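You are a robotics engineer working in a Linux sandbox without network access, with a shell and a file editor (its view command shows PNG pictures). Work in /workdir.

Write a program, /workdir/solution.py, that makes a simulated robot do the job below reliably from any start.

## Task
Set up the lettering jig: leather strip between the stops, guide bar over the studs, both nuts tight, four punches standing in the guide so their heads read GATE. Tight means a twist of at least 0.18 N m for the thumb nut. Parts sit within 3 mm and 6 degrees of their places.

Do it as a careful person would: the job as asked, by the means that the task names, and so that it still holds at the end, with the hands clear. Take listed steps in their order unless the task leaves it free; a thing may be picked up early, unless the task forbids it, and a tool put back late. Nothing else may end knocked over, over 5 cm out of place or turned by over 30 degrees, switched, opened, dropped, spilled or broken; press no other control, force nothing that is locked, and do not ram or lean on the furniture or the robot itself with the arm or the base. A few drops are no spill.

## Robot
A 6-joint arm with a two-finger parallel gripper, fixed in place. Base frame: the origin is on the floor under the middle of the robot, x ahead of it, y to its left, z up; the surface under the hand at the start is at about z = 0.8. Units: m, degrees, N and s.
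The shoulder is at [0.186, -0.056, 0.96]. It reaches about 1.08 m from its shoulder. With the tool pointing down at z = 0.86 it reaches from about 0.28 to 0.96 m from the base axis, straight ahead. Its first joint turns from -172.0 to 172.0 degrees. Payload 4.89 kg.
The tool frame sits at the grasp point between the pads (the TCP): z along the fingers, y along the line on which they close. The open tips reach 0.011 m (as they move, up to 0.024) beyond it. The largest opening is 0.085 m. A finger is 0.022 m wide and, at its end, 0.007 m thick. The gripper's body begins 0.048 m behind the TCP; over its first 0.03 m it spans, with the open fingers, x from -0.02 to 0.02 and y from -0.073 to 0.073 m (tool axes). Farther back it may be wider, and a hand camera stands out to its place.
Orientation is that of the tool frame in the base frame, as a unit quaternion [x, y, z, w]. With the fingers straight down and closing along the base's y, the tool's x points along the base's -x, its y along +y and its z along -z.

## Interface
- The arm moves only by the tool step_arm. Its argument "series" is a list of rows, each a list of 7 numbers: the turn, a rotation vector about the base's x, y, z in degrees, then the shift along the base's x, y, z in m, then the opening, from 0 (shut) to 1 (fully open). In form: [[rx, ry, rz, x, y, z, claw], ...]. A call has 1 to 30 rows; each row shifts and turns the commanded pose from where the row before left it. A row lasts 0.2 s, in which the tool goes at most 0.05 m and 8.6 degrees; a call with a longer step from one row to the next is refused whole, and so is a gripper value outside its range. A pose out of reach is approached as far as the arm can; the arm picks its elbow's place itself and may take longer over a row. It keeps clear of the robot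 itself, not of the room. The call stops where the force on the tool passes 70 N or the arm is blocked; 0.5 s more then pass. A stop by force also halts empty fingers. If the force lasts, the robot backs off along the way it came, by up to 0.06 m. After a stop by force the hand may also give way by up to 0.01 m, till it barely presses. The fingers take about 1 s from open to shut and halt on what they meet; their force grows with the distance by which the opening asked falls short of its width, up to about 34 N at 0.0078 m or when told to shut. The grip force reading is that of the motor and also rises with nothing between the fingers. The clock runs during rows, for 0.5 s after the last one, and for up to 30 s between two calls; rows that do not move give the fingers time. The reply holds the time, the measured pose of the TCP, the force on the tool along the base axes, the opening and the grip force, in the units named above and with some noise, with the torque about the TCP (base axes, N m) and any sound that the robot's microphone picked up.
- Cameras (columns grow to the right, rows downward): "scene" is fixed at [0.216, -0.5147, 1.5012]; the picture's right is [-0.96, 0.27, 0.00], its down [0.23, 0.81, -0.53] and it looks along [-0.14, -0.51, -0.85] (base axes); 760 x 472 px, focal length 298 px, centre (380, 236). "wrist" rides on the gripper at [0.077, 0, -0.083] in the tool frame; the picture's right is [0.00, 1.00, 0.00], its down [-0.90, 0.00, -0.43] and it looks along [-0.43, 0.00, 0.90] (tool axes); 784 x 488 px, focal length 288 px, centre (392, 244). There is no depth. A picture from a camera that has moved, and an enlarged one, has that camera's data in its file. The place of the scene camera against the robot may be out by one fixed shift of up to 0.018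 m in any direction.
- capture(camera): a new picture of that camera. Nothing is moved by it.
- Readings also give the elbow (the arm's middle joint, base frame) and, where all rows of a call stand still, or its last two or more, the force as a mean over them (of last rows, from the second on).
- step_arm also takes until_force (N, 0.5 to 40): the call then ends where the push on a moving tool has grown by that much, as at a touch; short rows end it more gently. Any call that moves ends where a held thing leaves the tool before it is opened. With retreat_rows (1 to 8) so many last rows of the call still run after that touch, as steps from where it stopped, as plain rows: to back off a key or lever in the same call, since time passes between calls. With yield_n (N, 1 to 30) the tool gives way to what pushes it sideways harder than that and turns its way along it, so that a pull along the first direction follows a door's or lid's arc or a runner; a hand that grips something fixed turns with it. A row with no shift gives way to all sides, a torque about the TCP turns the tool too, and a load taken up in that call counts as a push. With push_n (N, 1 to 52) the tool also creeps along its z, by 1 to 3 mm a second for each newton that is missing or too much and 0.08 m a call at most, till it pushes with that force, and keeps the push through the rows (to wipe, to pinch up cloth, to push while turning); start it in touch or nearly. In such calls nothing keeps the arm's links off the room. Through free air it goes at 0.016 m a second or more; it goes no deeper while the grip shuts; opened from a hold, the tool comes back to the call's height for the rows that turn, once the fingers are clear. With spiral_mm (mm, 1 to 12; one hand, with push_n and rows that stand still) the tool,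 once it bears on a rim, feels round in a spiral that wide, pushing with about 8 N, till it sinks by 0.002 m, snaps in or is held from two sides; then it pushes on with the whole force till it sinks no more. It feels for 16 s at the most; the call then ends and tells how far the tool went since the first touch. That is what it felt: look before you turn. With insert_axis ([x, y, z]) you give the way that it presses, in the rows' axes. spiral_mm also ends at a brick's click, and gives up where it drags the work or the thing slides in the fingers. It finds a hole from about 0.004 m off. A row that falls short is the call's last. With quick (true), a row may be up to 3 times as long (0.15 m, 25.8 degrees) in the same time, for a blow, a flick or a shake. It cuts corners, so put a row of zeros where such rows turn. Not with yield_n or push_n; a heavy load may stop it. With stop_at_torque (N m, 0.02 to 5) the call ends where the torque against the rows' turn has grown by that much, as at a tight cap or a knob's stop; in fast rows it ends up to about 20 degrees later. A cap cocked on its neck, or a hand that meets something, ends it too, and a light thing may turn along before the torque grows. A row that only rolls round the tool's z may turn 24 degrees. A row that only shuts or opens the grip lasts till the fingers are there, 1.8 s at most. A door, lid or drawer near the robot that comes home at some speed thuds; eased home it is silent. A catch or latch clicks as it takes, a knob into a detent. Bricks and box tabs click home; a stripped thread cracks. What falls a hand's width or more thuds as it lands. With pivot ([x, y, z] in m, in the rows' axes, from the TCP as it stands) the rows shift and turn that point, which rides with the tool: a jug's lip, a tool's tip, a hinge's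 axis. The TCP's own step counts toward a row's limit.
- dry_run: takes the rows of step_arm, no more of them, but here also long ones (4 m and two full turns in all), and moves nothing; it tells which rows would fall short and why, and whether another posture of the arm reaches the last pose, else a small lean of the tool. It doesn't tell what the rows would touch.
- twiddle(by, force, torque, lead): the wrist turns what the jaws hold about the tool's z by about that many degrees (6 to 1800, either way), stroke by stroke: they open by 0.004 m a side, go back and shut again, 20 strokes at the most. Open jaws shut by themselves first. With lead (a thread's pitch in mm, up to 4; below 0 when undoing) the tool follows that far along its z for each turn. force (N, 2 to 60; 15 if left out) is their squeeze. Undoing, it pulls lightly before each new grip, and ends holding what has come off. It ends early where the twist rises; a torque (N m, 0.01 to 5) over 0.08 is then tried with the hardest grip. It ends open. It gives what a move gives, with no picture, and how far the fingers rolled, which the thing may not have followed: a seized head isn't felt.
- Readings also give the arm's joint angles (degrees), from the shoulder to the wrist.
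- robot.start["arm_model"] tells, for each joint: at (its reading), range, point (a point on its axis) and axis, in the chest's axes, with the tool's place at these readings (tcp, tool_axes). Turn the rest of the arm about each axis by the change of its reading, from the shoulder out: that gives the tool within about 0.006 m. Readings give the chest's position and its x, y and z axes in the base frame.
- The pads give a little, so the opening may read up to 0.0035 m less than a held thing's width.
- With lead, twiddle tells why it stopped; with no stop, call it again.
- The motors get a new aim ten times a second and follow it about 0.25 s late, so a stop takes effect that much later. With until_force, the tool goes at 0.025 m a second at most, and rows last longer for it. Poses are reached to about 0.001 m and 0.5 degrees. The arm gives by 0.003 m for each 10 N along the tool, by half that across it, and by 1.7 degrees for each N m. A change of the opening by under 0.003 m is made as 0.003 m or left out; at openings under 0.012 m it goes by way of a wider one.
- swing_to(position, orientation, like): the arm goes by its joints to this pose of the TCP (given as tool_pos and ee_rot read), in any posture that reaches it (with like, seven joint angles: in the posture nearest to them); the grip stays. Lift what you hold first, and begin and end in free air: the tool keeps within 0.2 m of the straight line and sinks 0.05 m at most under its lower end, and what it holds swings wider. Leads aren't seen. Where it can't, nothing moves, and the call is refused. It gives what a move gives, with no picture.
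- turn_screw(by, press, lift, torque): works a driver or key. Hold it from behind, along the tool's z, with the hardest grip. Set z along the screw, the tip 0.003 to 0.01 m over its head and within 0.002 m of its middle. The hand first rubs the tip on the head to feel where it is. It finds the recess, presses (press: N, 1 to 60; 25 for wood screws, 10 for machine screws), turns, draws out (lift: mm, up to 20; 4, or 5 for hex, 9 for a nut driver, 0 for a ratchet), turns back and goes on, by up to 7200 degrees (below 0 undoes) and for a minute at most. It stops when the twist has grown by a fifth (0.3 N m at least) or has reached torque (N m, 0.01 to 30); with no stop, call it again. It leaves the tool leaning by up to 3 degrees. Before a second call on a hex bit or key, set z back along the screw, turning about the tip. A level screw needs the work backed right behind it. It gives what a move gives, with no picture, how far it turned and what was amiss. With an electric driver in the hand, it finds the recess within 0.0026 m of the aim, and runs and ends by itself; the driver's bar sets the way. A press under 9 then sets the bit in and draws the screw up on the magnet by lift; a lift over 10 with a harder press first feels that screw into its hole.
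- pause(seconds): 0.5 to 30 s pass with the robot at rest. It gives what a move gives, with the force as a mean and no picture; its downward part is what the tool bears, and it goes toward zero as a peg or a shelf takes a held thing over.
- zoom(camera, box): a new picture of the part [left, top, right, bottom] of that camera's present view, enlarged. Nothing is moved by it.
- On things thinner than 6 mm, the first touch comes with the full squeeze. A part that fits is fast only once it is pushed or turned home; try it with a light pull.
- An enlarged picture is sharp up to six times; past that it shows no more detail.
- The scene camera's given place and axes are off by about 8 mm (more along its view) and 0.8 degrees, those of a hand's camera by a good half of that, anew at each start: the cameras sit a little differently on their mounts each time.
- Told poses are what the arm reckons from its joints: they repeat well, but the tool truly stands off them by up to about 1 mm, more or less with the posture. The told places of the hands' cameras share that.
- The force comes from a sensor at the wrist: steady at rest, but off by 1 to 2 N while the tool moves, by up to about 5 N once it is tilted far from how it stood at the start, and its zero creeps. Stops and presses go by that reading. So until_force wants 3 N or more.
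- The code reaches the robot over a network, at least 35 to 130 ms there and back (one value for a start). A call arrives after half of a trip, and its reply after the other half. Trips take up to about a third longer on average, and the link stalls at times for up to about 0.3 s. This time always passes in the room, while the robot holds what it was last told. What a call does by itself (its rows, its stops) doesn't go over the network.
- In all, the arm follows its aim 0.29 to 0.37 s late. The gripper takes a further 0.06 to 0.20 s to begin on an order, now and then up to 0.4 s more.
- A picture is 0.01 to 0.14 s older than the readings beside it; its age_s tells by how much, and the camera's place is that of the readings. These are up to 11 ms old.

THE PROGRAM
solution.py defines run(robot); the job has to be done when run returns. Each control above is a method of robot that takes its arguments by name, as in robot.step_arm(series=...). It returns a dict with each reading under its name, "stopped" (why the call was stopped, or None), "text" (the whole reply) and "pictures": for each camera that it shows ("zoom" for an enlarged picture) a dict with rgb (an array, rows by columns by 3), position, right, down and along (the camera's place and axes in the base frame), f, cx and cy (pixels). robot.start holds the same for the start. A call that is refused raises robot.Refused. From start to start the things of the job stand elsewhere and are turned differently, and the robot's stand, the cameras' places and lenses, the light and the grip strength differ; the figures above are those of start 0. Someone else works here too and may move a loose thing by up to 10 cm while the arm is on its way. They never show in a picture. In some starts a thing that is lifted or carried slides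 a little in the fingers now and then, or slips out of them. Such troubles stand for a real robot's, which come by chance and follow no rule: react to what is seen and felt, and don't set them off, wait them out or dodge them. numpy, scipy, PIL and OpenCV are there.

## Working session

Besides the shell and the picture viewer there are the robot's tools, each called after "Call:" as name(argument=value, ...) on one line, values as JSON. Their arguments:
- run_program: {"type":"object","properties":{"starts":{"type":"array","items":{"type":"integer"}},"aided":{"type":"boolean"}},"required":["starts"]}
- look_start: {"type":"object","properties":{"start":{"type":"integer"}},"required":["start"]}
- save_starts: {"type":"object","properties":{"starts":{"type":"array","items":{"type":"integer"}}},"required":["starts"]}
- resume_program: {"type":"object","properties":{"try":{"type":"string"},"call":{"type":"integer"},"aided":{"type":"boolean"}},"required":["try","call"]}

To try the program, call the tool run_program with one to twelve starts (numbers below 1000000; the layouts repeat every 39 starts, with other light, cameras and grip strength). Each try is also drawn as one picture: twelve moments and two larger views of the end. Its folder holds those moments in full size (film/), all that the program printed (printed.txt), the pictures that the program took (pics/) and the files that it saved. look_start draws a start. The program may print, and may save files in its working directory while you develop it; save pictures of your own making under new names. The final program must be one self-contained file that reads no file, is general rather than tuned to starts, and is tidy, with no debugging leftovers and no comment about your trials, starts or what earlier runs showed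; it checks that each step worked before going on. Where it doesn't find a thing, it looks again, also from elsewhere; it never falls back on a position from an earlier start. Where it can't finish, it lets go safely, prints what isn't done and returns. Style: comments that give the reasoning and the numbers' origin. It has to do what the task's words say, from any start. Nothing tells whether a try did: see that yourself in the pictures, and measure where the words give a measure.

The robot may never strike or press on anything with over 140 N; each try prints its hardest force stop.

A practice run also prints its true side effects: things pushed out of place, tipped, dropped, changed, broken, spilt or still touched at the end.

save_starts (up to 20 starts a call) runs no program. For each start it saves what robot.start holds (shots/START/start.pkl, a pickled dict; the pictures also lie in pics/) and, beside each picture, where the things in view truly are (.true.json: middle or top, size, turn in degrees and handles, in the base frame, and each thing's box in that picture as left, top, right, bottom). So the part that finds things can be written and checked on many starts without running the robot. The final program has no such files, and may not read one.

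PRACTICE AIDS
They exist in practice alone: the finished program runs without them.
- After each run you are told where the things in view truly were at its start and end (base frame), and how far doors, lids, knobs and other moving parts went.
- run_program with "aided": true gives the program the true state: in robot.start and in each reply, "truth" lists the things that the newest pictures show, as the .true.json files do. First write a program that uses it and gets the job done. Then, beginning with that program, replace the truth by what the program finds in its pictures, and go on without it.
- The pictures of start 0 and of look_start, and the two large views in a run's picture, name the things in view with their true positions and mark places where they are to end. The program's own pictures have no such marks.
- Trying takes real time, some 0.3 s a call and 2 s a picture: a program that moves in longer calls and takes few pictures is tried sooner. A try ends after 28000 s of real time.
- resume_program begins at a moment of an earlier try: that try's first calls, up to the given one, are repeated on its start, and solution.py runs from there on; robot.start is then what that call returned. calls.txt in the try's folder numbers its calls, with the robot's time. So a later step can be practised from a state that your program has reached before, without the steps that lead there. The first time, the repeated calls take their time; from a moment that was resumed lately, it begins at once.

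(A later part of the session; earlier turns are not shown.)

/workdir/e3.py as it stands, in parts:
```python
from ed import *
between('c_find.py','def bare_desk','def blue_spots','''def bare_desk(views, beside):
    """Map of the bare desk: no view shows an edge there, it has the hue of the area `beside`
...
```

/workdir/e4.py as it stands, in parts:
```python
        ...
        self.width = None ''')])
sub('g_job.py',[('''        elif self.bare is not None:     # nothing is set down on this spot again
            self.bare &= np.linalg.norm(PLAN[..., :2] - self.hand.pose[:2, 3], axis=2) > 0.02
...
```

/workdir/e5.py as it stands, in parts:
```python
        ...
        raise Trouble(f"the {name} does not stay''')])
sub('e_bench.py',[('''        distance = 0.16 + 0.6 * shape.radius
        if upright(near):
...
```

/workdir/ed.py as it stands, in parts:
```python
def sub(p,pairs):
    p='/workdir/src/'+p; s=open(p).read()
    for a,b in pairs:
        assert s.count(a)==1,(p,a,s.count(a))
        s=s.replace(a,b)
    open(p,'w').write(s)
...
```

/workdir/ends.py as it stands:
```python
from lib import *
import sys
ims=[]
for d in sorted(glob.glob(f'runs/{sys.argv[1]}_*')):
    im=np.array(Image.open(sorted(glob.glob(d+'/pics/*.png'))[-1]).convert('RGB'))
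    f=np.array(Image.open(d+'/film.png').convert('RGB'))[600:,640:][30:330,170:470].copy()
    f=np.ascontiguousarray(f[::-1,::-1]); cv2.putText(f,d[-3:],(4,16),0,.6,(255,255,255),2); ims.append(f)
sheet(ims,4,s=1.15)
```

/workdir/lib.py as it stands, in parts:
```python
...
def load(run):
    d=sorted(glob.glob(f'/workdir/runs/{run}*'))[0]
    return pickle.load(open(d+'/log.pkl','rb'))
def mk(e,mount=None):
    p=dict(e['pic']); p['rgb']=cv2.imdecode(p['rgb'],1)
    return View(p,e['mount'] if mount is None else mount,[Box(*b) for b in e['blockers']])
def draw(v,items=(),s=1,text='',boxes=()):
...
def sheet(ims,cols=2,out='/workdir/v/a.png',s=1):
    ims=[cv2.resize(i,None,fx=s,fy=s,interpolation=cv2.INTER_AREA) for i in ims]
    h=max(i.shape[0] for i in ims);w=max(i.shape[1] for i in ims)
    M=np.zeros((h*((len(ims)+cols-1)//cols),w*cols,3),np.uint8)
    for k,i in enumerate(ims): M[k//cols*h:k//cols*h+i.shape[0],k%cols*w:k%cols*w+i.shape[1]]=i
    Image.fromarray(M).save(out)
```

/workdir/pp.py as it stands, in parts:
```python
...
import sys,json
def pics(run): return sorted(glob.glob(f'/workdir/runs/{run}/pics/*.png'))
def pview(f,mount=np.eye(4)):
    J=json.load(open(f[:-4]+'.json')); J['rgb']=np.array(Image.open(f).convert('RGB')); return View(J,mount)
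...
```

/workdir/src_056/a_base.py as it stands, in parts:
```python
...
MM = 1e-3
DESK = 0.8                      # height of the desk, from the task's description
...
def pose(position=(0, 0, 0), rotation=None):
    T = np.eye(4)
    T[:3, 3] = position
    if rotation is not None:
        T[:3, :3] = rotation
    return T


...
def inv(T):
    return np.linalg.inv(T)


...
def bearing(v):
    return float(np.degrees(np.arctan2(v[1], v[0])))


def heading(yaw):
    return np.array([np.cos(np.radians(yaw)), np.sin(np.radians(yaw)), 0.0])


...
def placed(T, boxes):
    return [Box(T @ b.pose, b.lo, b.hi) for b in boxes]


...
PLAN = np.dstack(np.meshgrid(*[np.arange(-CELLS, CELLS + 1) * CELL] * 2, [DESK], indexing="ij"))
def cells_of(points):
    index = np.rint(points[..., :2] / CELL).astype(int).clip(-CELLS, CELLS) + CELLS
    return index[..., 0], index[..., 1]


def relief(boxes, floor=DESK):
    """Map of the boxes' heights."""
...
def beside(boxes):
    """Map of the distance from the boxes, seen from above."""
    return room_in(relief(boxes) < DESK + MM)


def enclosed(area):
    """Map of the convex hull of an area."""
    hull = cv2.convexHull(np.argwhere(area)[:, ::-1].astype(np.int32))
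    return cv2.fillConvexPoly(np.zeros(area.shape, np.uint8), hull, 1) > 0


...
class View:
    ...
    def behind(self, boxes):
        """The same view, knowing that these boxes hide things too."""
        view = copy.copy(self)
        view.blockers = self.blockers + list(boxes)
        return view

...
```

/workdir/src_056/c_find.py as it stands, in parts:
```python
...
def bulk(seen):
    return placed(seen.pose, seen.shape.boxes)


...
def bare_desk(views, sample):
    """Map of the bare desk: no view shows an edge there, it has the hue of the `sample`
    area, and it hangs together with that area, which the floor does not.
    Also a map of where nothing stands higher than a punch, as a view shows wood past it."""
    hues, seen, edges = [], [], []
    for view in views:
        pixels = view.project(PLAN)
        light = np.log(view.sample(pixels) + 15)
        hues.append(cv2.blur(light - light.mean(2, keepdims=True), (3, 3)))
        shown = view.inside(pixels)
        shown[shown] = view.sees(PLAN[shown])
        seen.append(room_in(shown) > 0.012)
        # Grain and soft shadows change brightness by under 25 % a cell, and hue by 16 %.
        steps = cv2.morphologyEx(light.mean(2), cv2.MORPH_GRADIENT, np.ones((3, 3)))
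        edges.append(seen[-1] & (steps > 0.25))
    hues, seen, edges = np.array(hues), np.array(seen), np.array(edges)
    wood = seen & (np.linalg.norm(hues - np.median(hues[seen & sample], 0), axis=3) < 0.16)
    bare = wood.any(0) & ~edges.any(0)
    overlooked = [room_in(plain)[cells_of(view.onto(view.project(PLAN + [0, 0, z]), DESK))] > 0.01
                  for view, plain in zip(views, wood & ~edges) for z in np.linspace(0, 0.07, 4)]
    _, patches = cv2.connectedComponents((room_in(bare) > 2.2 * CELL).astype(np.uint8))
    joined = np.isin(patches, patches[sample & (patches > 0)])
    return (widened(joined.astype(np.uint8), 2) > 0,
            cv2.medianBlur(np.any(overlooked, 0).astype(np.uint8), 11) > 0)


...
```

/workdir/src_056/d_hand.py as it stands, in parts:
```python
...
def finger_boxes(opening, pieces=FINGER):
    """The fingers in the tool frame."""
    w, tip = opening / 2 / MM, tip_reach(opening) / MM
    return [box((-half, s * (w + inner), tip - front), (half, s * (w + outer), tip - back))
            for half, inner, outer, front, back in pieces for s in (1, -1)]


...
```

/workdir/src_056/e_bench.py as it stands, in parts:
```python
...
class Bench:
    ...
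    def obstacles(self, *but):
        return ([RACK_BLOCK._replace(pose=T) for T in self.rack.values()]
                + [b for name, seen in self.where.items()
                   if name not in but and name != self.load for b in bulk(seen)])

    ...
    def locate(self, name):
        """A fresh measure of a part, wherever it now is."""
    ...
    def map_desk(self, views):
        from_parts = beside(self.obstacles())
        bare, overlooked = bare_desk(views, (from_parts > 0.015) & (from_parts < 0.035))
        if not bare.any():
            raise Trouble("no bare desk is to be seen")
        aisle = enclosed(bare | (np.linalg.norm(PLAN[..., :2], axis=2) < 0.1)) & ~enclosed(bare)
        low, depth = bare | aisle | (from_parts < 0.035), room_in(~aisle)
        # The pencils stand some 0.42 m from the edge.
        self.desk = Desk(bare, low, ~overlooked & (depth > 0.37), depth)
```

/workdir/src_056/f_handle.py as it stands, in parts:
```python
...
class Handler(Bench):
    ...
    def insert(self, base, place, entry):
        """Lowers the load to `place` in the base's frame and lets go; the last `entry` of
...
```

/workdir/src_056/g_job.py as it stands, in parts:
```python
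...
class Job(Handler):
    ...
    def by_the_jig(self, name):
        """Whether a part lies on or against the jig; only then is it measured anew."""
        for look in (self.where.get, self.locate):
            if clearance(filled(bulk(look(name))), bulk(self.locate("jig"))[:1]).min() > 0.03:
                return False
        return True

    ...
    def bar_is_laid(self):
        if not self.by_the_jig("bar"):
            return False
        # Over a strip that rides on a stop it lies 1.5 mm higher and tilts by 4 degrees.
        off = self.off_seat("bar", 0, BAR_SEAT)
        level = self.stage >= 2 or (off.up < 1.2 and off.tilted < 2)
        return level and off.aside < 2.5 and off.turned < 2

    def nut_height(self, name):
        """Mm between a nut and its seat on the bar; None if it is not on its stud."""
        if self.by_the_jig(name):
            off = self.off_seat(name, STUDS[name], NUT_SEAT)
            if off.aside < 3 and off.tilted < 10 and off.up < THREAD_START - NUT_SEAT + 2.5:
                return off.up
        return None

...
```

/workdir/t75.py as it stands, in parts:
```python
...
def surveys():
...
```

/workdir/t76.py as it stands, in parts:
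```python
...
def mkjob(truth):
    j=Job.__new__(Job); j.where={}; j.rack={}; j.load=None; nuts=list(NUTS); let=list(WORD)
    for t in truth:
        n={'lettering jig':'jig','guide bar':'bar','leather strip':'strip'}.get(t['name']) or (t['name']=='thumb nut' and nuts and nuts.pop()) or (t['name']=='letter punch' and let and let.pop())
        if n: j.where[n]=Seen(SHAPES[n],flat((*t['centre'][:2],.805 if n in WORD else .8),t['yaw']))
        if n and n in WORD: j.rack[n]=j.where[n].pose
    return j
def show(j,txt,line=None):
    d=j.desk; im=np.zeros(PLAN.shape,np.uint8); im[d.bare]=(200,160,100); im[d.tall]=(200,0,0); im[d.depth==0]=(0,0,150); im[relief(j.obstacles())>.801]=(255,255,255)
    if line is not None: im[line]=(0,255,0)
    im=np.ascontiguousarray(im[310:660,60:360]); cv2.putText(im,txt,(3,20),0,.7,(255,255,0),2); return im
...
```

```bash
cd /workdir && cat > /tmp/e.py <<'E'
import sys; sys.path.insert(0,'/workdir')
from ed import *
sub('c_find.py',[("""    joined = np.isin(patches, patches[sample & (patches > 0)])
""","""    # Where a part lies at the desk's edge, a little of the sample is floor.
    labels, counts = np.unique(patches[sample & (patches > 0)], return_counts=True)
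    joined = np.isin(patches, labels[counts > 0.2 * counts.sum()])
""")])
sub('g_job.py',[("""bulk(self.locate("jig"))[:1]).min() > 0.03:""","""bulk(self.locate("jig"))).min() > 0.03:""")])
E
python3 /tmp/e.py; cat > t77.py <<'E'
from t76 import *
from pp import pics,pview
S=pickle.load(open('/tmp/surveys.pkl','rb')); LAY={int(r[0].split('start')[1])%39:r for r in S}; print(sorted(set(range(39))-set(LAY)))
C=pose((.077,0,-.083),Rotation.from_matrix(np.column_stack([[0,1,0],[-.9,0,-.43],[-.43,0,.9]])).as_matrix())
num=lambda f:int(os.path.basename(f).split('_')[0])
def cases():
    for run,E,truth,ref in S: yield run,[mk(e) for e in E],truth,ref
    for d in sorted(glob.glob('runs/0[3-5]*')):
        run=d[5:]; k=int(run.split('start')[1])%39
        if os.path.exists(d+'/log.pkl') or k not in LAY: continue
        W=[f for f in sorted(pics(run),key=num) if 'wrist' in f][2:5]
        if len(W)<3 or num(W[2])>45 or num(W[0])<14: continue
        V=[pview(f) for f in W]; yield run,[v.behind(placed(v.told@inv(C),finger_boxes(.085))) for v in V],*LAY[k][2:]
_cc=cv2.connectedComponents; P=[0]
def cc(a): r=_cc(a); P[0]=r[1]; return r
cv2.connectedComponents=cc
if __name__=='__main__':
  ims=[]; R=[]
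  for run,V,truth,ref in cases():
    j=mkjob(truth); j.map_desk(V); d=j.desk
    n=heading(ref['yaw']+90); n*=np.sign(n@ref['centre']); true=(PLAN-ref['centre'])@n+.44
    c=cells_of(j.where['jig'].pose[:3,3]); fp=beside(j.obstacles()); floor=(P[0]>0)&(true<-.03)
    s=P[0][(fp>.015)&(fp<.035)]; cnt=np.sort(np.unique(s[s>0],return_counts=True)[1])[::-1]
    R.append((floor.sum(),run[9:],'err %.0f'%((d.depth[c]-true[c])*1e3),(d.bare&(true<-.03)).sum(),d.bare.sum(),(cnt/cnt.sum())[:3].round(2)))
    im=show(j,run[9:]); im[(floor&~d.bare)[310:660,60:360]]=(0,200,0); ims.append((floor.sum(),im,cv2.resize(draw(V[0]),None,fx=.38,fy=.38)))
  print(len(R)); [print(*r) for r in sorted(R,key=lambda r:-r[0])[:14]]; print([int(r[2][4:]) for r in R],min(r[4] for r in R),min(r[5][0] for r in R))
  ims=sorted(ims,key=lambda r:-r[0])[:10]; sheet([i[1] for i in ims],5,s=.8)
E
timeout 570 python3 t77.py
```

```text
[1, 2, 4, 6, 8]
116
5024 204 err -57 0 15520 [0.92 0.06 0.01]
811 93 err 20 0 23143 [1. 0.]
759 1076 err 22 0 21616 [1. 0. 0.]
594 1001 err 25 0 23264 [1. 0.]
585 181 err 4 0 24104 [0.96 0.04]
528 1047 err 7 0 23616 [0.96 0.04 0.  ]
504 182 err 7 0 25171 [1.]
464 10 err 16 0 22348 [1.]
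455 143 err 25 0 20544 [0.98 0.02 0.  ]
424 153 err 3 0 17220 [0.93 0.06 0.01]
423 144 err -2 0 21531 [0.92 0.08 0.  ]
419 188 err 22 0 23603 [1. 0. 0.]
391 132 err 4 0 25844 [1. 0.]
389 56 err 22 0 20481 [1.]
[8, 7, 20, 18, 18, 21, 24, 19, 10, 18, 20, 18, 22, 21, 7, -3, 19, 25, 18, 11, 23, 11, 26, 22, 9, 9, 24, 20, 20, 13, 18, 20, 24, -116, 24, 16, 22, 18, 21, 4, 27, 19, 20, 4, 6, 11, 22, 5, 0, 16, 12, 17, 19, 3, 14, 23, 22, 25, 5, 22, 20, 11, -38, 0, 6, 21, 15, 0, 25, -2, 13, 13, 11, 28, 14, 11, 29, 26, 3, 21, -3, 23, 9, 24, 16, 20, 19, 25, 4, 19, 22, 11, 20, 9, 16, -3, 15, 4, 5, 3, 17, 17, 15, 26, 22, 11, 13, 17, 23, 21, 16, 4, 22, 17, 30, -57] 10380 0.58
```

```bash
cd /workdir && cp src_056/c_find.py src/c_find.py && cat > /tmp/e.py <<'E'
import sys; sys.path.insert(0,'/workdir')
from ed import *
sub('e_bench.py',[("""        from_parts = beside(self.obstacles())
        bare, overlooked = bare_desk(views, (from_parts > 0.015) & (from_parts < 0.035))
""","""        parts = self.obstacles()
        from_parts = beside(parts)
        # Between the parts and just behind them there is desk; before them there may be floor.
        behind = placed(pose(0.05 * heading(bearing(self.middle))), parts)
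        surely = enclosed(relief(parts + behind) > DESK + MM)
        bare, overlooked = bare_desk(views, surely & (from_parts > 0.015) & (from_parts < 0.035))
""")])
E
python3 /tmp/e.py; sed -i 's/ims.append((floor.sum(),im/ims.append((-(d.depth[c]-true[c])+floor.sum()*1e-5,im/' t77.py; timeout 570 python3 t77.py
```

```text
[1, 2, 4, 6, 8]Traceback (most recent call last):
  File "/workdir/t77.py", line 20, in <module>
    j=mkjob(truth); j.map_desk(V); d=j.desk
                    ~~~~~~~~~~^^^
  File "/workdir/src/e_bench.py", line 319, in map_desk
    behind = placed(pose(0.05 * heading(bearing(self.middle))), parts)
                                                ^^^^^^^^^^^
AttributeError: 'Job' object has no attribute 'middle'
```

```bash
cd /workdir && python3 - <<'E'
s=open('t76.py').read().replace("    return j\n","    j.middle=j.where.get('bar',j.where['jig']).pose[:3,3]; return j\n"); open('t76.py','w').write(s)
s=open('t68.py').read().replace("    j.map_desk(","    j.middle=j.where['jig'].pose[:3,3]; j.map_desk("); open('t68.py','w').write(s)
E
timeout 570 python3 t77.py
```

```text
[1, 2, 4, 6, 8]
116
4503 204 err 17 0 18521 [0.92 0.06 0.01]
800 93 err 20 0 23125 [1. 0.]
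761 181 err 4 0 24167 [0.96 0.04]
759 1076 err 22 0 22526 [1. 0. 0.]
599 1001 err 25 0 23271 [1. 0.]
537 1047 err 7 0 27678 [0.96 0.04 0.  ]
506 182 err 7 0 25269 [1.]
461 10 err 16 0 22323 [1.]
440 143 err 25 0 20550 [0.98 0.02 0.  ]
428 188 err 22 0 23646 [1. 0. 0.]
390 132 err 4 0 25825 [1. 0.]
389 56 err 22 0 20449 [1.]
354 156 err 23 0 32784 [1.]
348 1127 err 19 0 24513 [0.98 0.02]
[8, 7, 20, 17, 18, 21, 24, 19, 10, 18, 20, 18, 22, 21, 7, -3, 18, 25, 16, 11, 23, 11, 26, 20, 9, 9, 24, 19, 20, 13, 18, 20, 24, 9, 24, 16, 22, 18, 20, 4, 27, 19, 20, 4, 6, 11, 22, 5, 0, 16, 12, 17, 19, 3, 14, 23, 22, 22, 5, 22, 20, 11, -1, 0, 6, 21, 15, 0, 25, 10, 25, 13, 11, 28, 14, 11, 6, 26, 3, 21, -3, 23, 9, 24, 16, 19, 19, 24, 4, 19, 22, 11, 20, 9, 16, -3, 15, 4, 5, 3, 17, 17, 15, 26, 22, 11, 12, 17, 23, 21, 16, 4, 22, 17, 29, 17] 15993 0.58
```

View /workdir/v/a.png

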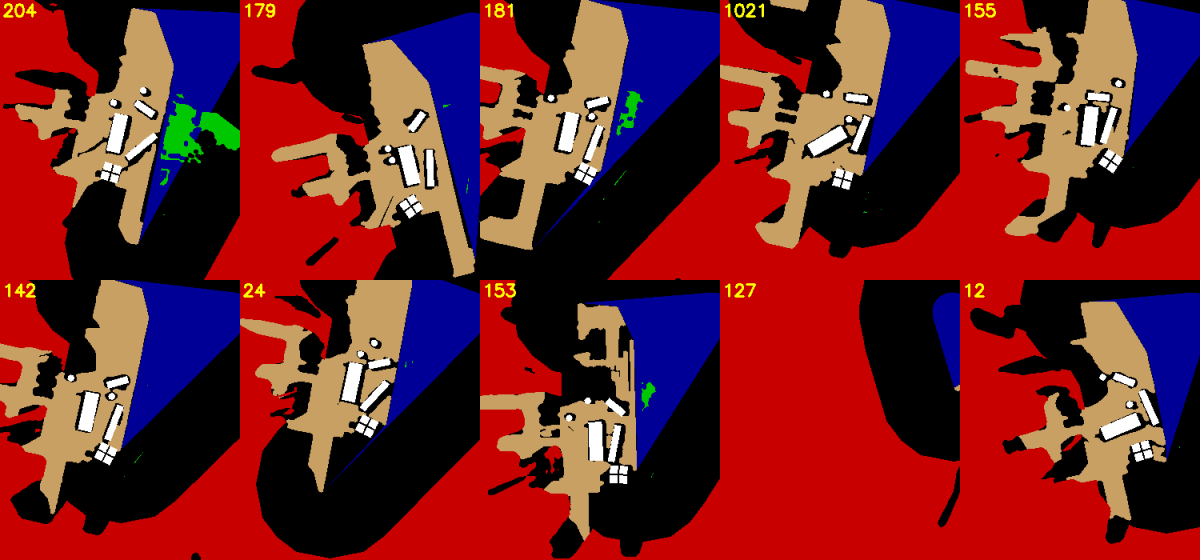

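```bash
cd /workdir && cat > /tmp/e.py <<'E'
import sys; sys.path.insert(0,'/workdir')
from ed import *
sub('g_job.py',[("""        return level and off.aside < 2.5 and off.turned < 2
""","""        # So low and so near, it can only be over the studs, which leave it 0.8 mm.
        return level and off.aside < 5 and off.turned < 4
"""),
("""            if off.aside < 3 and off.tilted < 10 and""","""            # So low, it is either round the stud or over 10 mm beside it.
            if off.aside < 6 and off.tilted < 10 and""")])
E
python3 /tmp/e.py; ./build.sh final && awk 'length>100{print FILENAME": "FNR}' solution.py; diff final_c.py solution.py; cp solution.py final_d.py; timeout 500 python3 t44.py 2>&1 | tail -5
```

```text
2362 solution.py
1584,1585c1584,1589
<         from_parts = beside(self.obstacles())
<         bare, overlooked = bare_desk(views, (from_parts > 0.015) & (from_parts < 0.035))
---
>         parts = self.obstacles()
>         from_parts = beside(parts)
>         # Between the parts and just behind them there is desk; before them there may be floor.
>         behind = placed(pose(0.05 * heading(bearing(self.middle))), parts)
>         surely = enclosed(relief(parts + behind) > DESK + MM)
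>         bare, overlooked = bare_desk(views, surely & (from_parts > 0.015) & (from_parts < 0.035))
2126c2130
<             if clearance(filled(bulk(look(name))), bulk(self.locate("jig"))[:1]).min() > 0.03:
---
>             if clearance(filled(bulk(look(name))), bulk(self.locate("jig"))).min() > 0.03:
2161c2165,2166
<         return level and off.aside < 2.5 and off.turned < 2
---
>         # So low and so near, it can only be over the studs, which leave it 0.8 mm.
>         return level and off.aside < 5 and off.turned < 4
2167c2172,2173
<             if off.aside < 3 and off.tilted < 10 and off.up < THREAD_START - NUT_SEAT + 2.5:
---
>             # So low, it is either round the stud or over 10 mm beside it.
>             if off.aside < 6 and off.tilted < 10 and off.up < THREAD_START - NUT_SEAT + 2.5:
  let go [418.5 -485.7 831.5 yaw 149.99 tilt 132.00] [411.0 -498.8 805.8 yaw -30.00 tilt 42.00]
  took [411.0 -498.8 828.1 yaw 150.00 tilt 180.00] True
24 bar 1.9s
  took [298.2 -516.1 823.5 yaw -172.18 tilt 180.00] True
24 strip 10.8s
```

Call:
run_program(starts=[205,206,207,238,243,220,221,229,277,282,211,215])

```text
start 205: the program ran to its end; ended at 1102 s after 479 calls; force stops 0; side effects: none; picture: runs/057_start205/film.png
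truly, at the start (base frame, m): lettering jig middle [0.485, 0.488, 0.826], turned -96.0 degrees; leather strip middle [0.367, 0.358, 0.81], turned 170.0 degrees; guide bar middle [0.385, 0.527, 0.809], turned -98.0 degrees; letter punch middle [0.501, 0.643, 0.835], turned -104.0 degrees; letter punch middle [0.455, 0.654, 0.835], turned -104.0 degrees; letter punch middle [0.513, 0.689, 0.835], turned -104.0 degrees; letter punch middle [0.466, 0.701, 0.835], turned -104.0 degrees; thumb nut middle [0.503, 0.342, 0.808], turned 77.0 degrees; thumb nut middle [0.578, 0.397, 0.808], turned 7.0 degrees; wooden rest middle [0.365, 0.334, 0.805], turned -6.0 degrees; badge blank middle [0.596, 0.236, 0.803], turned -96.0 degrees; pencil middle [0.724, 0.52, 0.895], turned 84.0 degrees; punch rack middle [0.484, 0.672, 0.81], turned -104.0 degrees; pencil middle [0.729, 0.565, 0.895], turned 84.0 degrees; leather key fob middle [0.709, 0.366, 0.802], turned -96.0 degrees; badge blank middle [0.59, 0.166, 0.803], turned -96.0 degrees
truly, at the end (base frame, m): lettering jig middle [0.485, 0.488, 0.826], turned -96.0 degrees; leather strip middle [0.486, 0.488, 0.817], turned -95.0 degrees; guide bar middle [0.486, 0.489, 0.828], turned -96.0 degrees; letter punch middle [0.49, 0.527, 0.849], turned -96.0 degrees; letter punch middle [0.487, 0.501, 0.849], turned -96.0 degrees; letter punch middle [0.485, 0.476, 0.849], turned -96.0 degrees; letter punch middle [0.482, 0.45, 0.849], turned -96.0 degrees; thumb nut middle [0.492, 0.562, 0.845], turned 54.0 degrees; thumb nut middle [0.478, 0.414, 0.845], turned -34.0 degrees; wooden rest middle [0.365, 0.334, 0.805], turned -6.0 degrees; punch rack middle [0.484, 0.672, 0.81], turned -104.0 degrees; pencil middle [0.724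, 0.52, 0.895], turned 84.0 degrees; pencil middle [0.729, 0.565, 0.895], turned 84.0 degrees; leather key fob middle [0.715, 0.425, 0.802], turned -96.0 degrees; pencil stand middle [0.729, 0.565, 0.825], turned -96.0 degrees; pencil middle [0.733, 0.609, 0.895], turned 84.0 degrees
trouble: a part slipped out of the fingers

start 206: the program ran to its end; ended at 949 s after 414 calls; force stops 0; side effects: none; picture: runs/057_start206/film.png
truly, at the start (base frame, m): lettering jig middle [0.293, 0.692, 0.826], turned -77.0 degrees; leather strip middle [0.22, 0.471, 0.812], turned -6.0 degrees; guide bar middle [0.166, 0.709, 0.809], turned -104.0 degrees; letter punch middle [0.328, 0.843, 0.835], turned -80.0 degrees; letter punch middle [0.28, 0.835, 0.835], turned -80.0 degrees; letter punch middle [0.319, 0.89, 0.835], turned -80.0 degrees; letter punch middle [0.272, 0.882, 0.835], turned -80.0 degrees; thumb nut middle [0.237, 0.568, 0.808], turned 177.0 degrees; thumb nut middle [0.431, 0.615, 0.808], turned 99.0 degrees; wooden rest middle [0.22, 0.471, 0.805], turned -6.0 degrees
truly, at the end (base frame, m): lettering jig middle [0.293, 0.692, 0.826], turned -78.0 degrees; leather strip middle [0.293, 0.692, 0.817], turned 103.0 degrees; guide bar middle [0.292, 0.692, 0.828], turned -78.0 degrees; letter punch middle [0.285, 0.73, 0.849], turned -78.0 degrees; letter punch middle [0.29, 0.705, 0.849], turned -78.0 degrees; letter punch middle [0.295, 0.68, 0.849], turned -78.0 degrees; letter punch middle [0.301, 0.654, 0.849], turned -78.0 degrees; thumb nut middle [0.309, 0.62, 0.845], turned 119.0 degrees; thumb nut middle [0.277, 0.764, 0.845], turned 97.0 degrees; punch rack middle [0.3, 0.862, 0.81], turned -80.0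 degrees; pencil middle [0.511, 0.797, 0.895], turned 103.0 degrees; pencil middle [0.501, 0.841, 0.895], turned 103.0 degrees; wooden rest middle [0.22, 0.471, 0.805], turned -6.0 degrees; leather key fob middle [0.531, 0.704, 0.802], turned -77.0 degrees; pencil middle [0.491, 0.884, 0.895], turned 103.0 degrees; pencil stand middle [0.501, 0.841, 0.825], turned -77.0 degrees
truly, parts that move: laminator power switch slides from 0 (shut) to 14 (open) mm: 0 at the start, 0 to 0 on the way, 0 at the end

start 207: the program ran to its end; ended at 1019 s after 444 calls; force stops 0; side effects: none; picture: runs/057_start207/film.png
truly, at the start (base frame, m): lettering jig middle [0.57, -0.359, 0.826], turned -67.0 degrees; leather strip middle [0.337, -0.341, 0.812], turned -112.0 degrees; guide bar middle [0.475, -0.218, 0.809], turned -156.0 degrees; letter punch middle [0.677, -0.28, 0.835], turned -163.0 degrees; letter punch middle [0.663, -0.234, 0.835], turned -163.0 degrees; letter punch middle [0.723, -0.266, 0.835], turned -163.0 degrees; letter punch middle [0.709, -0.221, 0.835], turned -163.0 degrees; thumb nut middle [0.46, -0.313, 0.808], turned 19.0 degrees; thumb nut middle [0.324, -0.448, 0.808], turned 34.0 degrees; wooden rest middle [0.337, -0.341, 0.805], turned -112.0 degrees; punch rack middle [0.693, -0.25, 0.81], turned -163.0 degrees; pencil middle [0.646, -0.576, 0.895], turned 12.0 degrees; pencil middle [0.69, -0.567, 0.895], turned 12.0 degrees; pencil middle [0.734, -0.557, 0.895], turned 12.0 degrees; leather key fob middle [0.553, -0.596, 0.802], turned -168.0 degrees; badge blank middle [0.337, -0.539, 0.803], turned -168.0 degrees
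truly, at the end (base frame, m): lettering jig middle [0.57, -0.359, 0.826], turned -67.0 degrees; leather strip middle [0.57, -0.359, 0.817], turned -67.0 degrees; guide bar middle [0.57, -0.359, 0.828], turned 113.0 degrees; letter punch middle [0.585, -0.395, 0.849], turned 112.0 degrees; letter punch middle [0.575, -0.371, 0.849], turned 113.0 degrees; letter punch middle [0.566, -0.347, 0.849], turned 113.0 degrees; letter punch middle [0.555, -0.322, 0.849], turned 112.0 degrees; thumb nut middle [0.599, -0.427, 0.845], turned -28.0 degrees; thumb nut middle [0.541, -0.291, 0.845], turned 28.0 degrees; punch rack middle [0.693, -0.25, 0.81], turned -163.0 degrees; pencil middle [0.646, -0.576, 0.895], turned 12.0 degrees; pencil middle [0.69, -0.567, 0.895], turned 12.0 degrees; pencil middle [0.734, -0.557, 0.895], turned 12.0 degrees; wooden rest middle [0.337, -0.341, 0.805], turned -112.0 degrees; pencil stand middle [0.69, -0.567, 0.825], turned -168.0 degrees; leather key fob middle [0.553, -0.596, 0.802], turned -168.0 degrees
trouble: the fingers met something on the way down

start 238: the program ran to its end; ended at 1289 s after 581 calls; force stops 0; side effects: none; picture: runs/057_start238/film.png
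truly, at the start (base frame, m): lettering jig middle [0.369, -0.552, 0.826], turned -8.0 degrees; leather strip middle [0.185, -0.463, 0.802], turned 106.0 degrees; guide bar middle [0.395, -0.46, 0.809], turned 160.0 degrees; letter punch middle [0.546, -0.48, 0.835], turned 156.0 degrees; letter punch middle [0.565, -0.436, 0.835], turned 156.0 degrees; letter punch middle [0.59, -0.5, 0.835], turned 156.0 degrees; letter punch middle [0.609, -0.456, 0.835], turned 156.0 degrees; thumb nut middle [0.227, -0.597, 0.808], turned 23.0 degrees; thumb nut middle [0.147, -0.543, 0.808], turned 69.0 degrees; punch rack middle [0.577, -0.468, 0.81], turned 156.0 degrees
truly, at the end (base frame, m): lettering jig middle [0.366, -0.553, 0.826], turned -8.0 degrees; leather strip middle [0.366, -0.554, 0.817], turned 173.0 degrees; guide bar middle [0.366, -0.554, 0.828], turned 172.0 degrees; letter punch middle [0.405, -0.559, 0.849], turned 172.0 degrees; letter punch middle [0.379, -0.555, 0.849], turned 172.0 degrees; letter punch middle [0.353, -0.552, 0.849], turned 172.0 degrees; letter punch middle [0.327, -0.548, 0.849], turned 172.0 degrees; thumb nut middle [0.293, -0.544, 0.845], turned -33.0 degrees; thumb nut middle [0.44, -0.563, 0.845], turned 37.0 degrees; wooden rest middle [0.237, -0.427, 0.805], turned -100.0 degrees; pencil middle [0.397, -0.798, 0.895], turned -10.0 degrees; pencil middle [0.442, -0.806, 0.895], turned -10.0 degrees; leather key fob middle [0.304, -0.783, 0.802], turned 170.0 degrees; punch rack middle [0.577, -0.468, 0.81], turned 156.0 degrees; pencil stand middle [0.442, -0.806, 0.825], turned 170.0 degrees; pencil middle [0.486, -0.813, 0.895], turned -10.0 degrees
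trouble: a part slipped out of the fingers
trouble: a part slipped out of the fingers

start 243: the program ran to its end; ended at 1358 s after 666 calls; force stops 0; side effects: none; picture: runs/057_start243/film.png
truly, at the start (base frame, m): lettering jig middle [0.504, -0.575, 0.826], turned 167.0 degrees; leather strip middle [0.382, -0.439, 0.812], turned -125.0 degrees; guide bar middle [0.571, -0.454, 0.809], turned -51.0 degrees; letter punch middle [0.672, -0.623, 0.835], turned 164.0 degrees; letter punch middle [0.685, -0.577, 0.835], turned 164.0 degrees; letter punch middle [0.718, -0.636, 0.835], turned 164.0 degrees; letter punch middle [0.731, -0.59, 0.835], turned 164.0 degrees; thumb nut middle [0.352, -0.594, 0.808], turned 86.0 degrees; thumb nut middle [0.292, -0.445, 0.808], turned -44.0 degrees; wooden rest middle [0.382, -0.439, 0.805], turned -125.0 degrees; badge blank middle [0.24, -0.653, 0.803], turned 167.0 degrees; badge blank middle [0.171, -0.637, 0.803], turned 167.0 degrees
truly, at the end (base frame, m): lettering jig middle [0.504, -0.575, 0.826], turned 167.0 degrees; leather strip middle [0.503, -0.575, 0.817], turned -13.0 degrees; guide bar middle [0.503, -0.575, 0.828], turned -13.0 degrees; letter punch middle [0.541, -0.584, 0.849], turned 167.0 degrees; letter punch middle [0.516, -0.578, 0.849], turned 167.0 degrees; letter punch middle [0.49, -0.572, 0.849], turned 167.0 degrees; letter punch middle [0.465, -0.567, 0.849], turned 167.0 degrees; thumb nut middle [0.432, -0.558, 0.845], turned -77.0 degrees; thumb nut middle [0.576, -0.591, 0.845], turned -102.0 degrees; wooden rest middle [0.382, -0.439, 0.805], turned -125.0 degrees; pencil middle [0.505, -0.817, 0.895], turned -13.0 degrees; punch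 rack middle [0.702, -0.607, 0.81], turned 165.0 degrees; pencil middle [0.548, -0.827, 0.895], turned -13.0 degrees; leather key fob middle [0.412, -0.795, 0.802], turned 167.0 degrees; leather key fob middle [0.354, -0.782, 0.802], turned 167.0 degrees; pencil stand middle [0.549, -0.827, 0.825], turned 167.0 degrees
trouble: a part slipped out of the fingers
trouble: a part slipped out of the fingers
trouble: a part slipped out of the fingers

start 220: the program ran to its end; ended at 955 s after 416 calls; force stops 0; side effects: none; picture: runs/057_start220/film.png
truly, at the start (base frame, m): lettering jig middle [0.497, -0.719, 0.826], turned 168.0 degrees; leather strip middle [0.35, -0.574, 0.812], turned -74.0 degrees; guide bar middle [0.552, -0.592, 0.809], turned 159.0 degrees; letter punch middle [0.674, -0.643, 0.835], turned 153.0 degrees; letter punch middle [0.695, -0.6, 0.835], turned 153.0 degrees; letter punch middle [0.716, -0.664, 0.835], turned 153.0 degrees; letter punch middle [0.738, -0.622, 0.835], turned 153.0 degrees; thumb nut middle [0.329, -0.807, 0.808], turned -15.0 degrees; thumb nut middle [0.42, -0.603, 0.808], turned -71.0 degrees; wooden rest middle [0.357, -0.582, 0.805], turned -102.0 degrees; badge blank middle [0.165, -0.787, 0.803], turned 168.0 degrees; badge blank middle [0.097, -0.772, 0.803], turned 168.0 degrees; badge blank middle [0.234, -0.801, 0.803], turned 168.0 degrees
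truly, at the end (base frame, m): lettering jig middle [0.497, -0.719, 0.826], turned 168.0 degrees; leather strip middle [0.497, -0.72, 0.817], turned -12.0 degrees; guide bar middle [0.496, -0.719, 0.828], turned 168.0 degrees; letter punch middle [0.534, -0.728, 0.849], turned 167.0 degrees; letter punch middle [0.509, -0.723, 0.849], turned 168.0 degrees; letter punch middle [0.484, -0.717, 0.849], turned 168.0 degrees; letter punch middle [0.459, -0.711, 0.849], turned 168.0 degrees; thumb nut middle [0.569, -0.735, 0.845], turned -60.0 degrees; thumb nut middle [0.424, -0.704, 0.845], turned -89.0 degrees; wooden rest middle [0.355, -0.583, 0.805], turned -102.0 degrees; pencil middle [0.501, -0.96, 0.895], turned -12.0 degrees; pencil middle [0.545, -0.97, 0.895], turned -12.0 degrees; leather key fob middle [0.409, -0.941, 0.802], turned 168.0 degrees; punch rack middle [0.706, -0.632, 0.81], turned 153.0 degrees; pencil middle [0.589, -0.979, 0.895], turned -12.0 degrees; pencil stand middle [0.545, -0.97, 0.825], turned 168.0 degrees

start 221: the program ran to its end; ended at 1048 s after 455 calls; force stops 0; side effects: none; picture: runs/057_start221/film.png
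truly, at the start (base frame, m): lettering jig middle [0.622, -0.494, 0.826], turned -177.0 degrees; leather strip middle [0.47, -0.378, 0.812], turned -87.0 degrees; guide bar middle [0.641, -0.354, 0.809], turned -157.0 degrees; letter punch middle [0.796, -0.403, 0.835], turned -179.0 degrees; letter punch middle [0.796, -0.355, 0.835], turned -179.0 degrees; letter punch middle [0.844, -0.402, 0.835], turned -179.0 degrees; letter punch middle [0.844, -0.354, 0.835], turned -179.0 degrees; thumb nut middle [0.481, -0.61, 0.808], turned -29.0 degrees; thumb nut middle [0.372, -0.416, 0.808], turned -18.0 degrees
truly, at the end (base frame, m): lettering jig middle [0.622, -0.494, 0.826], turned -177.0 degrees; leather strip middle [0.621, -0.494, 0.817], turned 2.0 degrees; guide bar middle [0.622, -0.494, 0.828], turned -178.0 degrees; letter punch middle [0.661, -0.492, 0.849], turned -177.0 degrees; letter punch middle [0.635, -0.494, 0.849], turned -177.0 degrees; letter punch middle [0.609, -0.494, 0.849], turned -178.0 degrees; letter punch middle [0.584, -0.496, 0.849], turned -177.0 degrees; thumb nut middle [0.696, -0.49, 0.845], turned -54.0 degrees; thumb nut middle [0.548, -0.498, 0.845], turned -41.0 degrees; wooden rest middle [0.47, -0.378, 0.805], turned -87.0 degrees; pencil middle [0.689, -0.726, 0.895], turned 3.0 degrees; pencil middle [0.733, -0.724, 0.895], turned 3.0 degrees; leather key fob middle [0.594, -0.731, 0.802], turned -177.0 degrees; punch rack middle [0.82, -0.379, 0.81], turned -179.0 degrees; pencil middle [0.778, -0.722, 0.895], turned 3.0 degrees; pencil stand middle [0.734, -0.724, 0.825], turned -177.0 degrees
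trouble: a part slipped out of the fingers

start 229: the program ran to its end; ended at 1044 s after 459 calls; force stops 0; side effects: none; picture: runs/057_start229/film.png
truly, at the start (base frame, m): lettering jig middle [0.526, 0.443, 0.826], turned -101.0 degrees; leather strip middle [0.382, 0.386, 0.812], turned -12.0 degrees; guide bar middle [0.468, 0.565, 0.809], turned -94.0 degrees; letter punch middle [0.621, 0.561, 0.835], turned -100.0 degrees; letter punch middle [0.574, 0.57, 0.835], turned -100.0 degrees; letter punch middle [0.629, 0.609, 0.835], turned -100.0 degrees; letter punch middle [0.582, 0.617, 0.835], turned -100.0 degrees; thumb nut middle [0.587, 0.305, 0.808], turned -125.0 degrees; thumb nut middle [0.432, 0.232, 0.808], turned 61.0 degrees; wooden rest middle [0.382, 0.386, 0.805], turned -12.0 degrees
truly, at the end (base frame, m): lettering jig middle [0.526, 0.443, 0.826], turned -101.0 degrees; leather strip middle [0.525, 0.443, 0.817], turned 79.0 degrees; guide bar middle [0.526, 0.443, 0.828], turned -101.0 degrees; letter punch middle [0.534, 0.481, 0.849], turned -101.0 degrees; letter punch middle [0.529, 0.456, 0.849], turned -101.0 degrees; letter punch middle [0.523, 0.43, 0.849], turned -101.0 degrees; letter punch middle [0.519, 0.405, 0.849], turned -101.0 degrees; thumb nut middle [0.512, 0.371, 0.845], turned -175.0 degrees; thumb nut middle [0.54, 0.516, 0.845], turned 26.0 degrees; wooden rest middle [0.382, 0.386, 0.805], turned -12.0 degrees; punch rack middle [0.601, 0.589, 0.81], turned -100.0 degrees; pencil middle [0.767, 0.454, 0.895], turned 79.0 degrees; pencil middle [0.776, 0.498, 0.895], turned 79.0 degrees; leather key fob middle [0.75, 0.36, 0.802], turned -101.0 degrees; pencil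 stand middle [0.776, 0.498, 0.825], turned -101.0 degrees; leather key fob middle [0.738, 0.301, 0.802], turned -101.0 degrees
truly, parts that move: laminator power switch slides from 0 (shut) to 14 (open) mm: 0 at the start, 0 to 0 on the way, 0 at the end
trouble: the fingers closed to 0 mm

start 277: the program ran to its end; ended at 977 s after 428 calls; force stops 0; side effects: none; picture: runs/057_start277/film.png
truly, at the start (base frame, m): lettering jig middle [0.369, -0.552, 0.826], turned -8.0 degrees; leather strip middle [0.185, -0.463, 0.802], turned 106.0 degrees; guide bar middle [0.395, -0.46, 0.809], turned 160.0 degrees; letter punch middle [0.546, -0.48, 0.835], turned 156.0 degrees; letter punch middle [0.565, -0.436, 0.835], turned 156.0 degrees; letter punch middle [0.59, -0.5, 0.835], turned 156.0 degrees; letter punch middle [0.609, -0.456, 0.835], turned 156.0 degrees; thumb nut middle [0.227, -0.597, 0.808], turned 23.0 degrees; thumb nut middle [0.147, -0.543, 0.808], turned 69.0 degrees
truly, at the end (base frame, m): lettering jig middle [0.369, -0.552, 0.826], turned -8.0 degrees; leather strip middle [0.369, -0.551, 0.817], turned 172.0 degrees; guide bar middle [0.369, -0.552, 0.828], turned 172.0 degrees; letter punch middle [0.408, -0.557, 0.849], turned 172.0 degrees; letter punch middle [0.382, -0.554, 0.849], turned 172.0 degrees; letter punch middle [0.356, -0.549, 0.849], turned 172.0 degrees; letter punch middle [0.331, -0.546, 0.849], turned 172.0 degrees; thumb nut middle [0.296, -0.542, 0.845], turned 2.0 degrees; thumb nut middle [0.442, -0.561, 0.845], turned 26.0 degrees; wooden rest middle [0.237, -0.427, 0.805], turned -100.0 degrees; pencil middle [0.397, -0.798, 0.895], turned -10.0 degrees; pencil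 middle [0.442, -0.806, 0.895], turned -10.0 degrees; leather key fob middle [0.304, -0.783, 0.802], turned 170.0 degrees; punch rack middle [0.577, -0.468, 0.81], turned 156.0 degrees; leather key fob middle [0.245, -0.773, 0.802], turned 170.0 degrees; pencil stand middle [0.442, -0.806, 0.825], turned 170.0 degrees

start 282: the program ran to its end; ended at 916 s after 418 calls; force stops 0; side effects: none; picture: runs/057_start282/film.png
truly, at the start (base frame, m): lettering jig middle [0.504, -0.575, 0.826], turned 167.0 degrees; leather strip middle [0.382, -0.439, 0.812], turned -125.0 degrees; guide bar middle [0.571, -0.454, 0.809], turned -51.0 degrees; letter punch middle [0.672, -0.623, 0.835], turned 164.0 degrees; letter punch middle [0.685, -0.577, 0.835], turned 164.0 degrees; letter punch middle [0.718, -0.636, 0.835], turned 164.0 degrees; letter punch middle [0.731, -0.59, 0.835], turned 164.0 degrees; thumb nut middle [0.352, -0.594, 0.808], turned 86.0 degrees; thumb nut middle [0.292, -0.445, 0.808], turned -44.0 degrees
truly, at the end (base frame, m): lettering jig middle [0.504, -0.575, 0.826], turned 167.0 degrees; leather strip middle [0.504, -0.575, 0.817], turned -13.0 degrees; guide bar middle [0.504, -0.576, 0.828], turned -13.0 degrees; letter punch middle [0.542, -0.585, 0.849], turned 167.0 degrees; letter punch middle [0.517, -0.579, 0.849], turned 167.0 degrees; letter punch middle [0.492, -0.574, 0.849], turned 167.0 degrees; letter punch middle [0.467, -0.567, 0.849], turned 167.0 degrees; thumb nut middle [0.432, -0.558, 0.845], turned 57.0 degrees; thumb nut middle [0.576, -0.592, 0.845], turned -92.0 degrees; wooden rest middle [0.382, -0.439, 0.805], turned -125.0 degrees; pencil middle [0.505, -0.817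, 0.895], turned -13.0 degrees; punch rack middle [0.701, -0.606, 0.81], turned 164.0 degrees; pencil middle [0.548, -0.827, 0.895], turned -13.0 degrees; leather key fob middle [0.412, -0.795, 0.802], turned 167.0 degrees; pencil middle [0.592, -0.837, 0.895], turned -13.0 degrees; pencil stand middle [0.549, -0.827, 0.825], turned 167.0 degrees

start 211: the program ran to its end; ended at 1009 s after 421 calls; force stops 0; side effects: none; picture: runs/057_start211/film.png
truly, at the start (base frame, m): lettering jig middle [0.342, 0.665, 0.826], turned -98.0 degrees; leather strip middle [0.247, 0.432, 0.812], turned -26.0 degrees; guide bar middle [0.191, 0.68, 0.809], turned 125.0 degrees; letter punch middle [0.382, 0.839, 0.835], turned -73.0 degrees; letter punch middle [0.336, 0.825, 0.835], turned -73.0 degrees; letter punch middle [0.368, 0.885, 0.835], turned -73.0 degrees; letter punch middle [0.322, 0.871, 0.835], turned -73.0 degrees; thumb nut middle [0.431, 0.496, 0.808], turned 102.0 degrees; thumb nut middle [0.398, 0.399, 0.808], turned 145.0 degrees; badge blank middle [0.519, 0.355, 0.803], turned -81.0 degrees; badge blank middle [0.53, 0.286, 0.803], turned -81.0 degrees; badge blank middle [0.509, 0.424, 0.803], turned -81.0 degrees; booklet middle [0.568, 0.17, 0.802], turned -81.0 degrees; leather key fob middle [0.595, 0.518, 0.802], turned -81.0 degrees; badge press ram middle [0.839, 0.414, 0.907], slid to -0.0 (shut 0.0, open 0.041); leather key fob middle [0.586, 0.578, 0.802], turned -81.0 degrees
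truly, at the end (base frame, m): lettering jig middle [0.342, 0.665, 0.826], turned -98.0 degrees; leather strip middle [0.342, 0.664, 0.817], turned 81.0 degrees; guide bar middle [0.342, 0.665, 0.828], turned 82.0 degrees; letter punch middle [0.348, 0.704, 0.849], turned -98.0 degrees; letter punch middle [0.344, 0.678, 0.849], turned -98.0 degrees; letter punch middle [0.34, 0.653, 0.849], turned -99.0 degrees; letter punch middle [0.337, 0.627, 0.849], turned -98.0 degrees; thumb nut middle [0.331, 0.592, 0.845], turned 85.0 degrees; thumb nut middle [0.352, 0.738, 0.845], turned 116.0 degrees; punch rack middle [0.352, 0.855, 0.81], turned -73.0 degrees; pencil middle [0.563, 0.731, 0.895], turned 99.0 degrees; pencil middle [0.556, 0.775, 0.895], turned 99.0 degrees; wooden rest middle [0.247, 0.432, 0.805], turned -26.0 degrees; pencil middle [0.549, 0.82, 0.895], turned 99.0 degrees; pencil stand middle [0.556, 0.775, 0.825], turned -81.0 degrees; leather key fob middle [0.577, 0.637, 0.802], turned -81.0 degrees
truly, parts that move: badge press ram slides from 0 (shut) to 41 (open) mm: -0 at the start, -0 to -0 on the way, -0 at the end; laminator power switch slides from 0 (shut) to 14 (open) mm: 0 at the start, 0 to 0 on the way, 0 at the end

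start 215: the program ran to its end; ended at 1094 s after 492 calls; force stops 0; side effects: none; picture: runs/057_start215/film.png
truly, at the start (base frame, m): lettering jig middle [0.549, -0.581, 0.826], turned -64.0 degrees; leather strip middle [0.339, -0.455, 0.812], turned -69.0 degrees; guide bar middle [0.513, -0.42, 0.809], turned -177.0 degrees; letter punch middle [0.688, -0.517, 0.835], turned 177.0 degrees; letter punch middle [0.691, -0.469, 0.835], turned 177.0 degrees; letter punch middle [0.736, -0.52, 0.835], turned 177.0 degrees; letter punch middle [0.739, -0.472, 0.835], turned 177.0 degrees; thumb nut middle [0.352, -0.589, 0.808], turned 22.0 degrees; thumb nut middle [0.27, -0.522, 0.808], turned 18.0 degrees; badge blank middle [0.118, -0.701, 0.803], turned 179.0 degrees; booklet middle [-0.002, -0.72, 0.802], turned 179.0 degrees; wooden rest middle [0.339, -0.455, 0.805], turned -69.0 degrees; badge blank middle [0.188, -0.701, 0.803], turned 179.0 degrees; booklet middle [-0.127, -0.718, 0.802], turned 179.0 degrees; badge blank middle [0.258, -0.702, 0.803], turned 179.0 degrees
truly, at the end (base frame, m): lettering jig middle [0.549, -0.581, 0.826], turned -64.0 degrees; leather strip middle [0.549, -0.582, 0.817], turned -64.0 degrees; guide bar middle [0.548, -0.582, 0.828], turned 116.0 degrees; letter punch middle [0.565, -0.617, 0.849], turned 116.0 degrees; letter punch middle [0.553, -0.593, 0.849], turned 116.0 degrees; letter punch middle [0.543, -0.57, 0.849], turned 116.0 degrees; letter punch middle [0.531, -0.546, 0.849], turned 116.0 degrees; thumb nut middle [0.581, -0.648, 0.845], turned -13.0 degrees; thumb nut middle [0.516, -0.515, 0.845], turned -14.0 degrees; pencil middle [0.552, -0.804, 0.895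], turned -1.0 degrees; punch rack middle [0.714, -0.494, 0.81], turned 177.0 degrees; pencil middle [0.642, -0.805, 0.895], turned -1.0 degrees; pencil stand middle [0.597, -0.805, 0.825], turned 179.0 degrees; leather key fob middle [0.457, -0.804, 0.802], turned 179.0 degrees; leather key fob middle [0.397, -0.803, 0.802], turned 179.0 degrees; laminating pouch middle [0.819, -0.547, 0.8], turned 179.0 degrees
trouble: the fingers met something on the way down
trouble: a part slipped out of the fingers
```

```bash
cd /workdir; cmp solution.py final_d.py && cmp solution.py runs/057_start205/solution.py && echo same; python3 ends.py 057 && echo drawn; grep -c . runs/057_*/printed.txt; grep -l "not done" runs/057_*/printed.txt
```

```text
same
drawn
runs/057_start205/printed.txt:1
runs/057_start206/printed.txt:0
runs/057_start207/printed.txt:1
runs/057_start211/printed.txt:0
runs/057_start215/printed.txt:2
runs/057_start220/printed.txt:0
runs/057_start221/printed.txt:1
runs/057_start229/printed.txt:1
runs/057_start238/printed.txt:2
runs/057_start243/printed.txt:3
runs/057_start277/printed.txt:0
runs/057_start282/printed.txt:0
```

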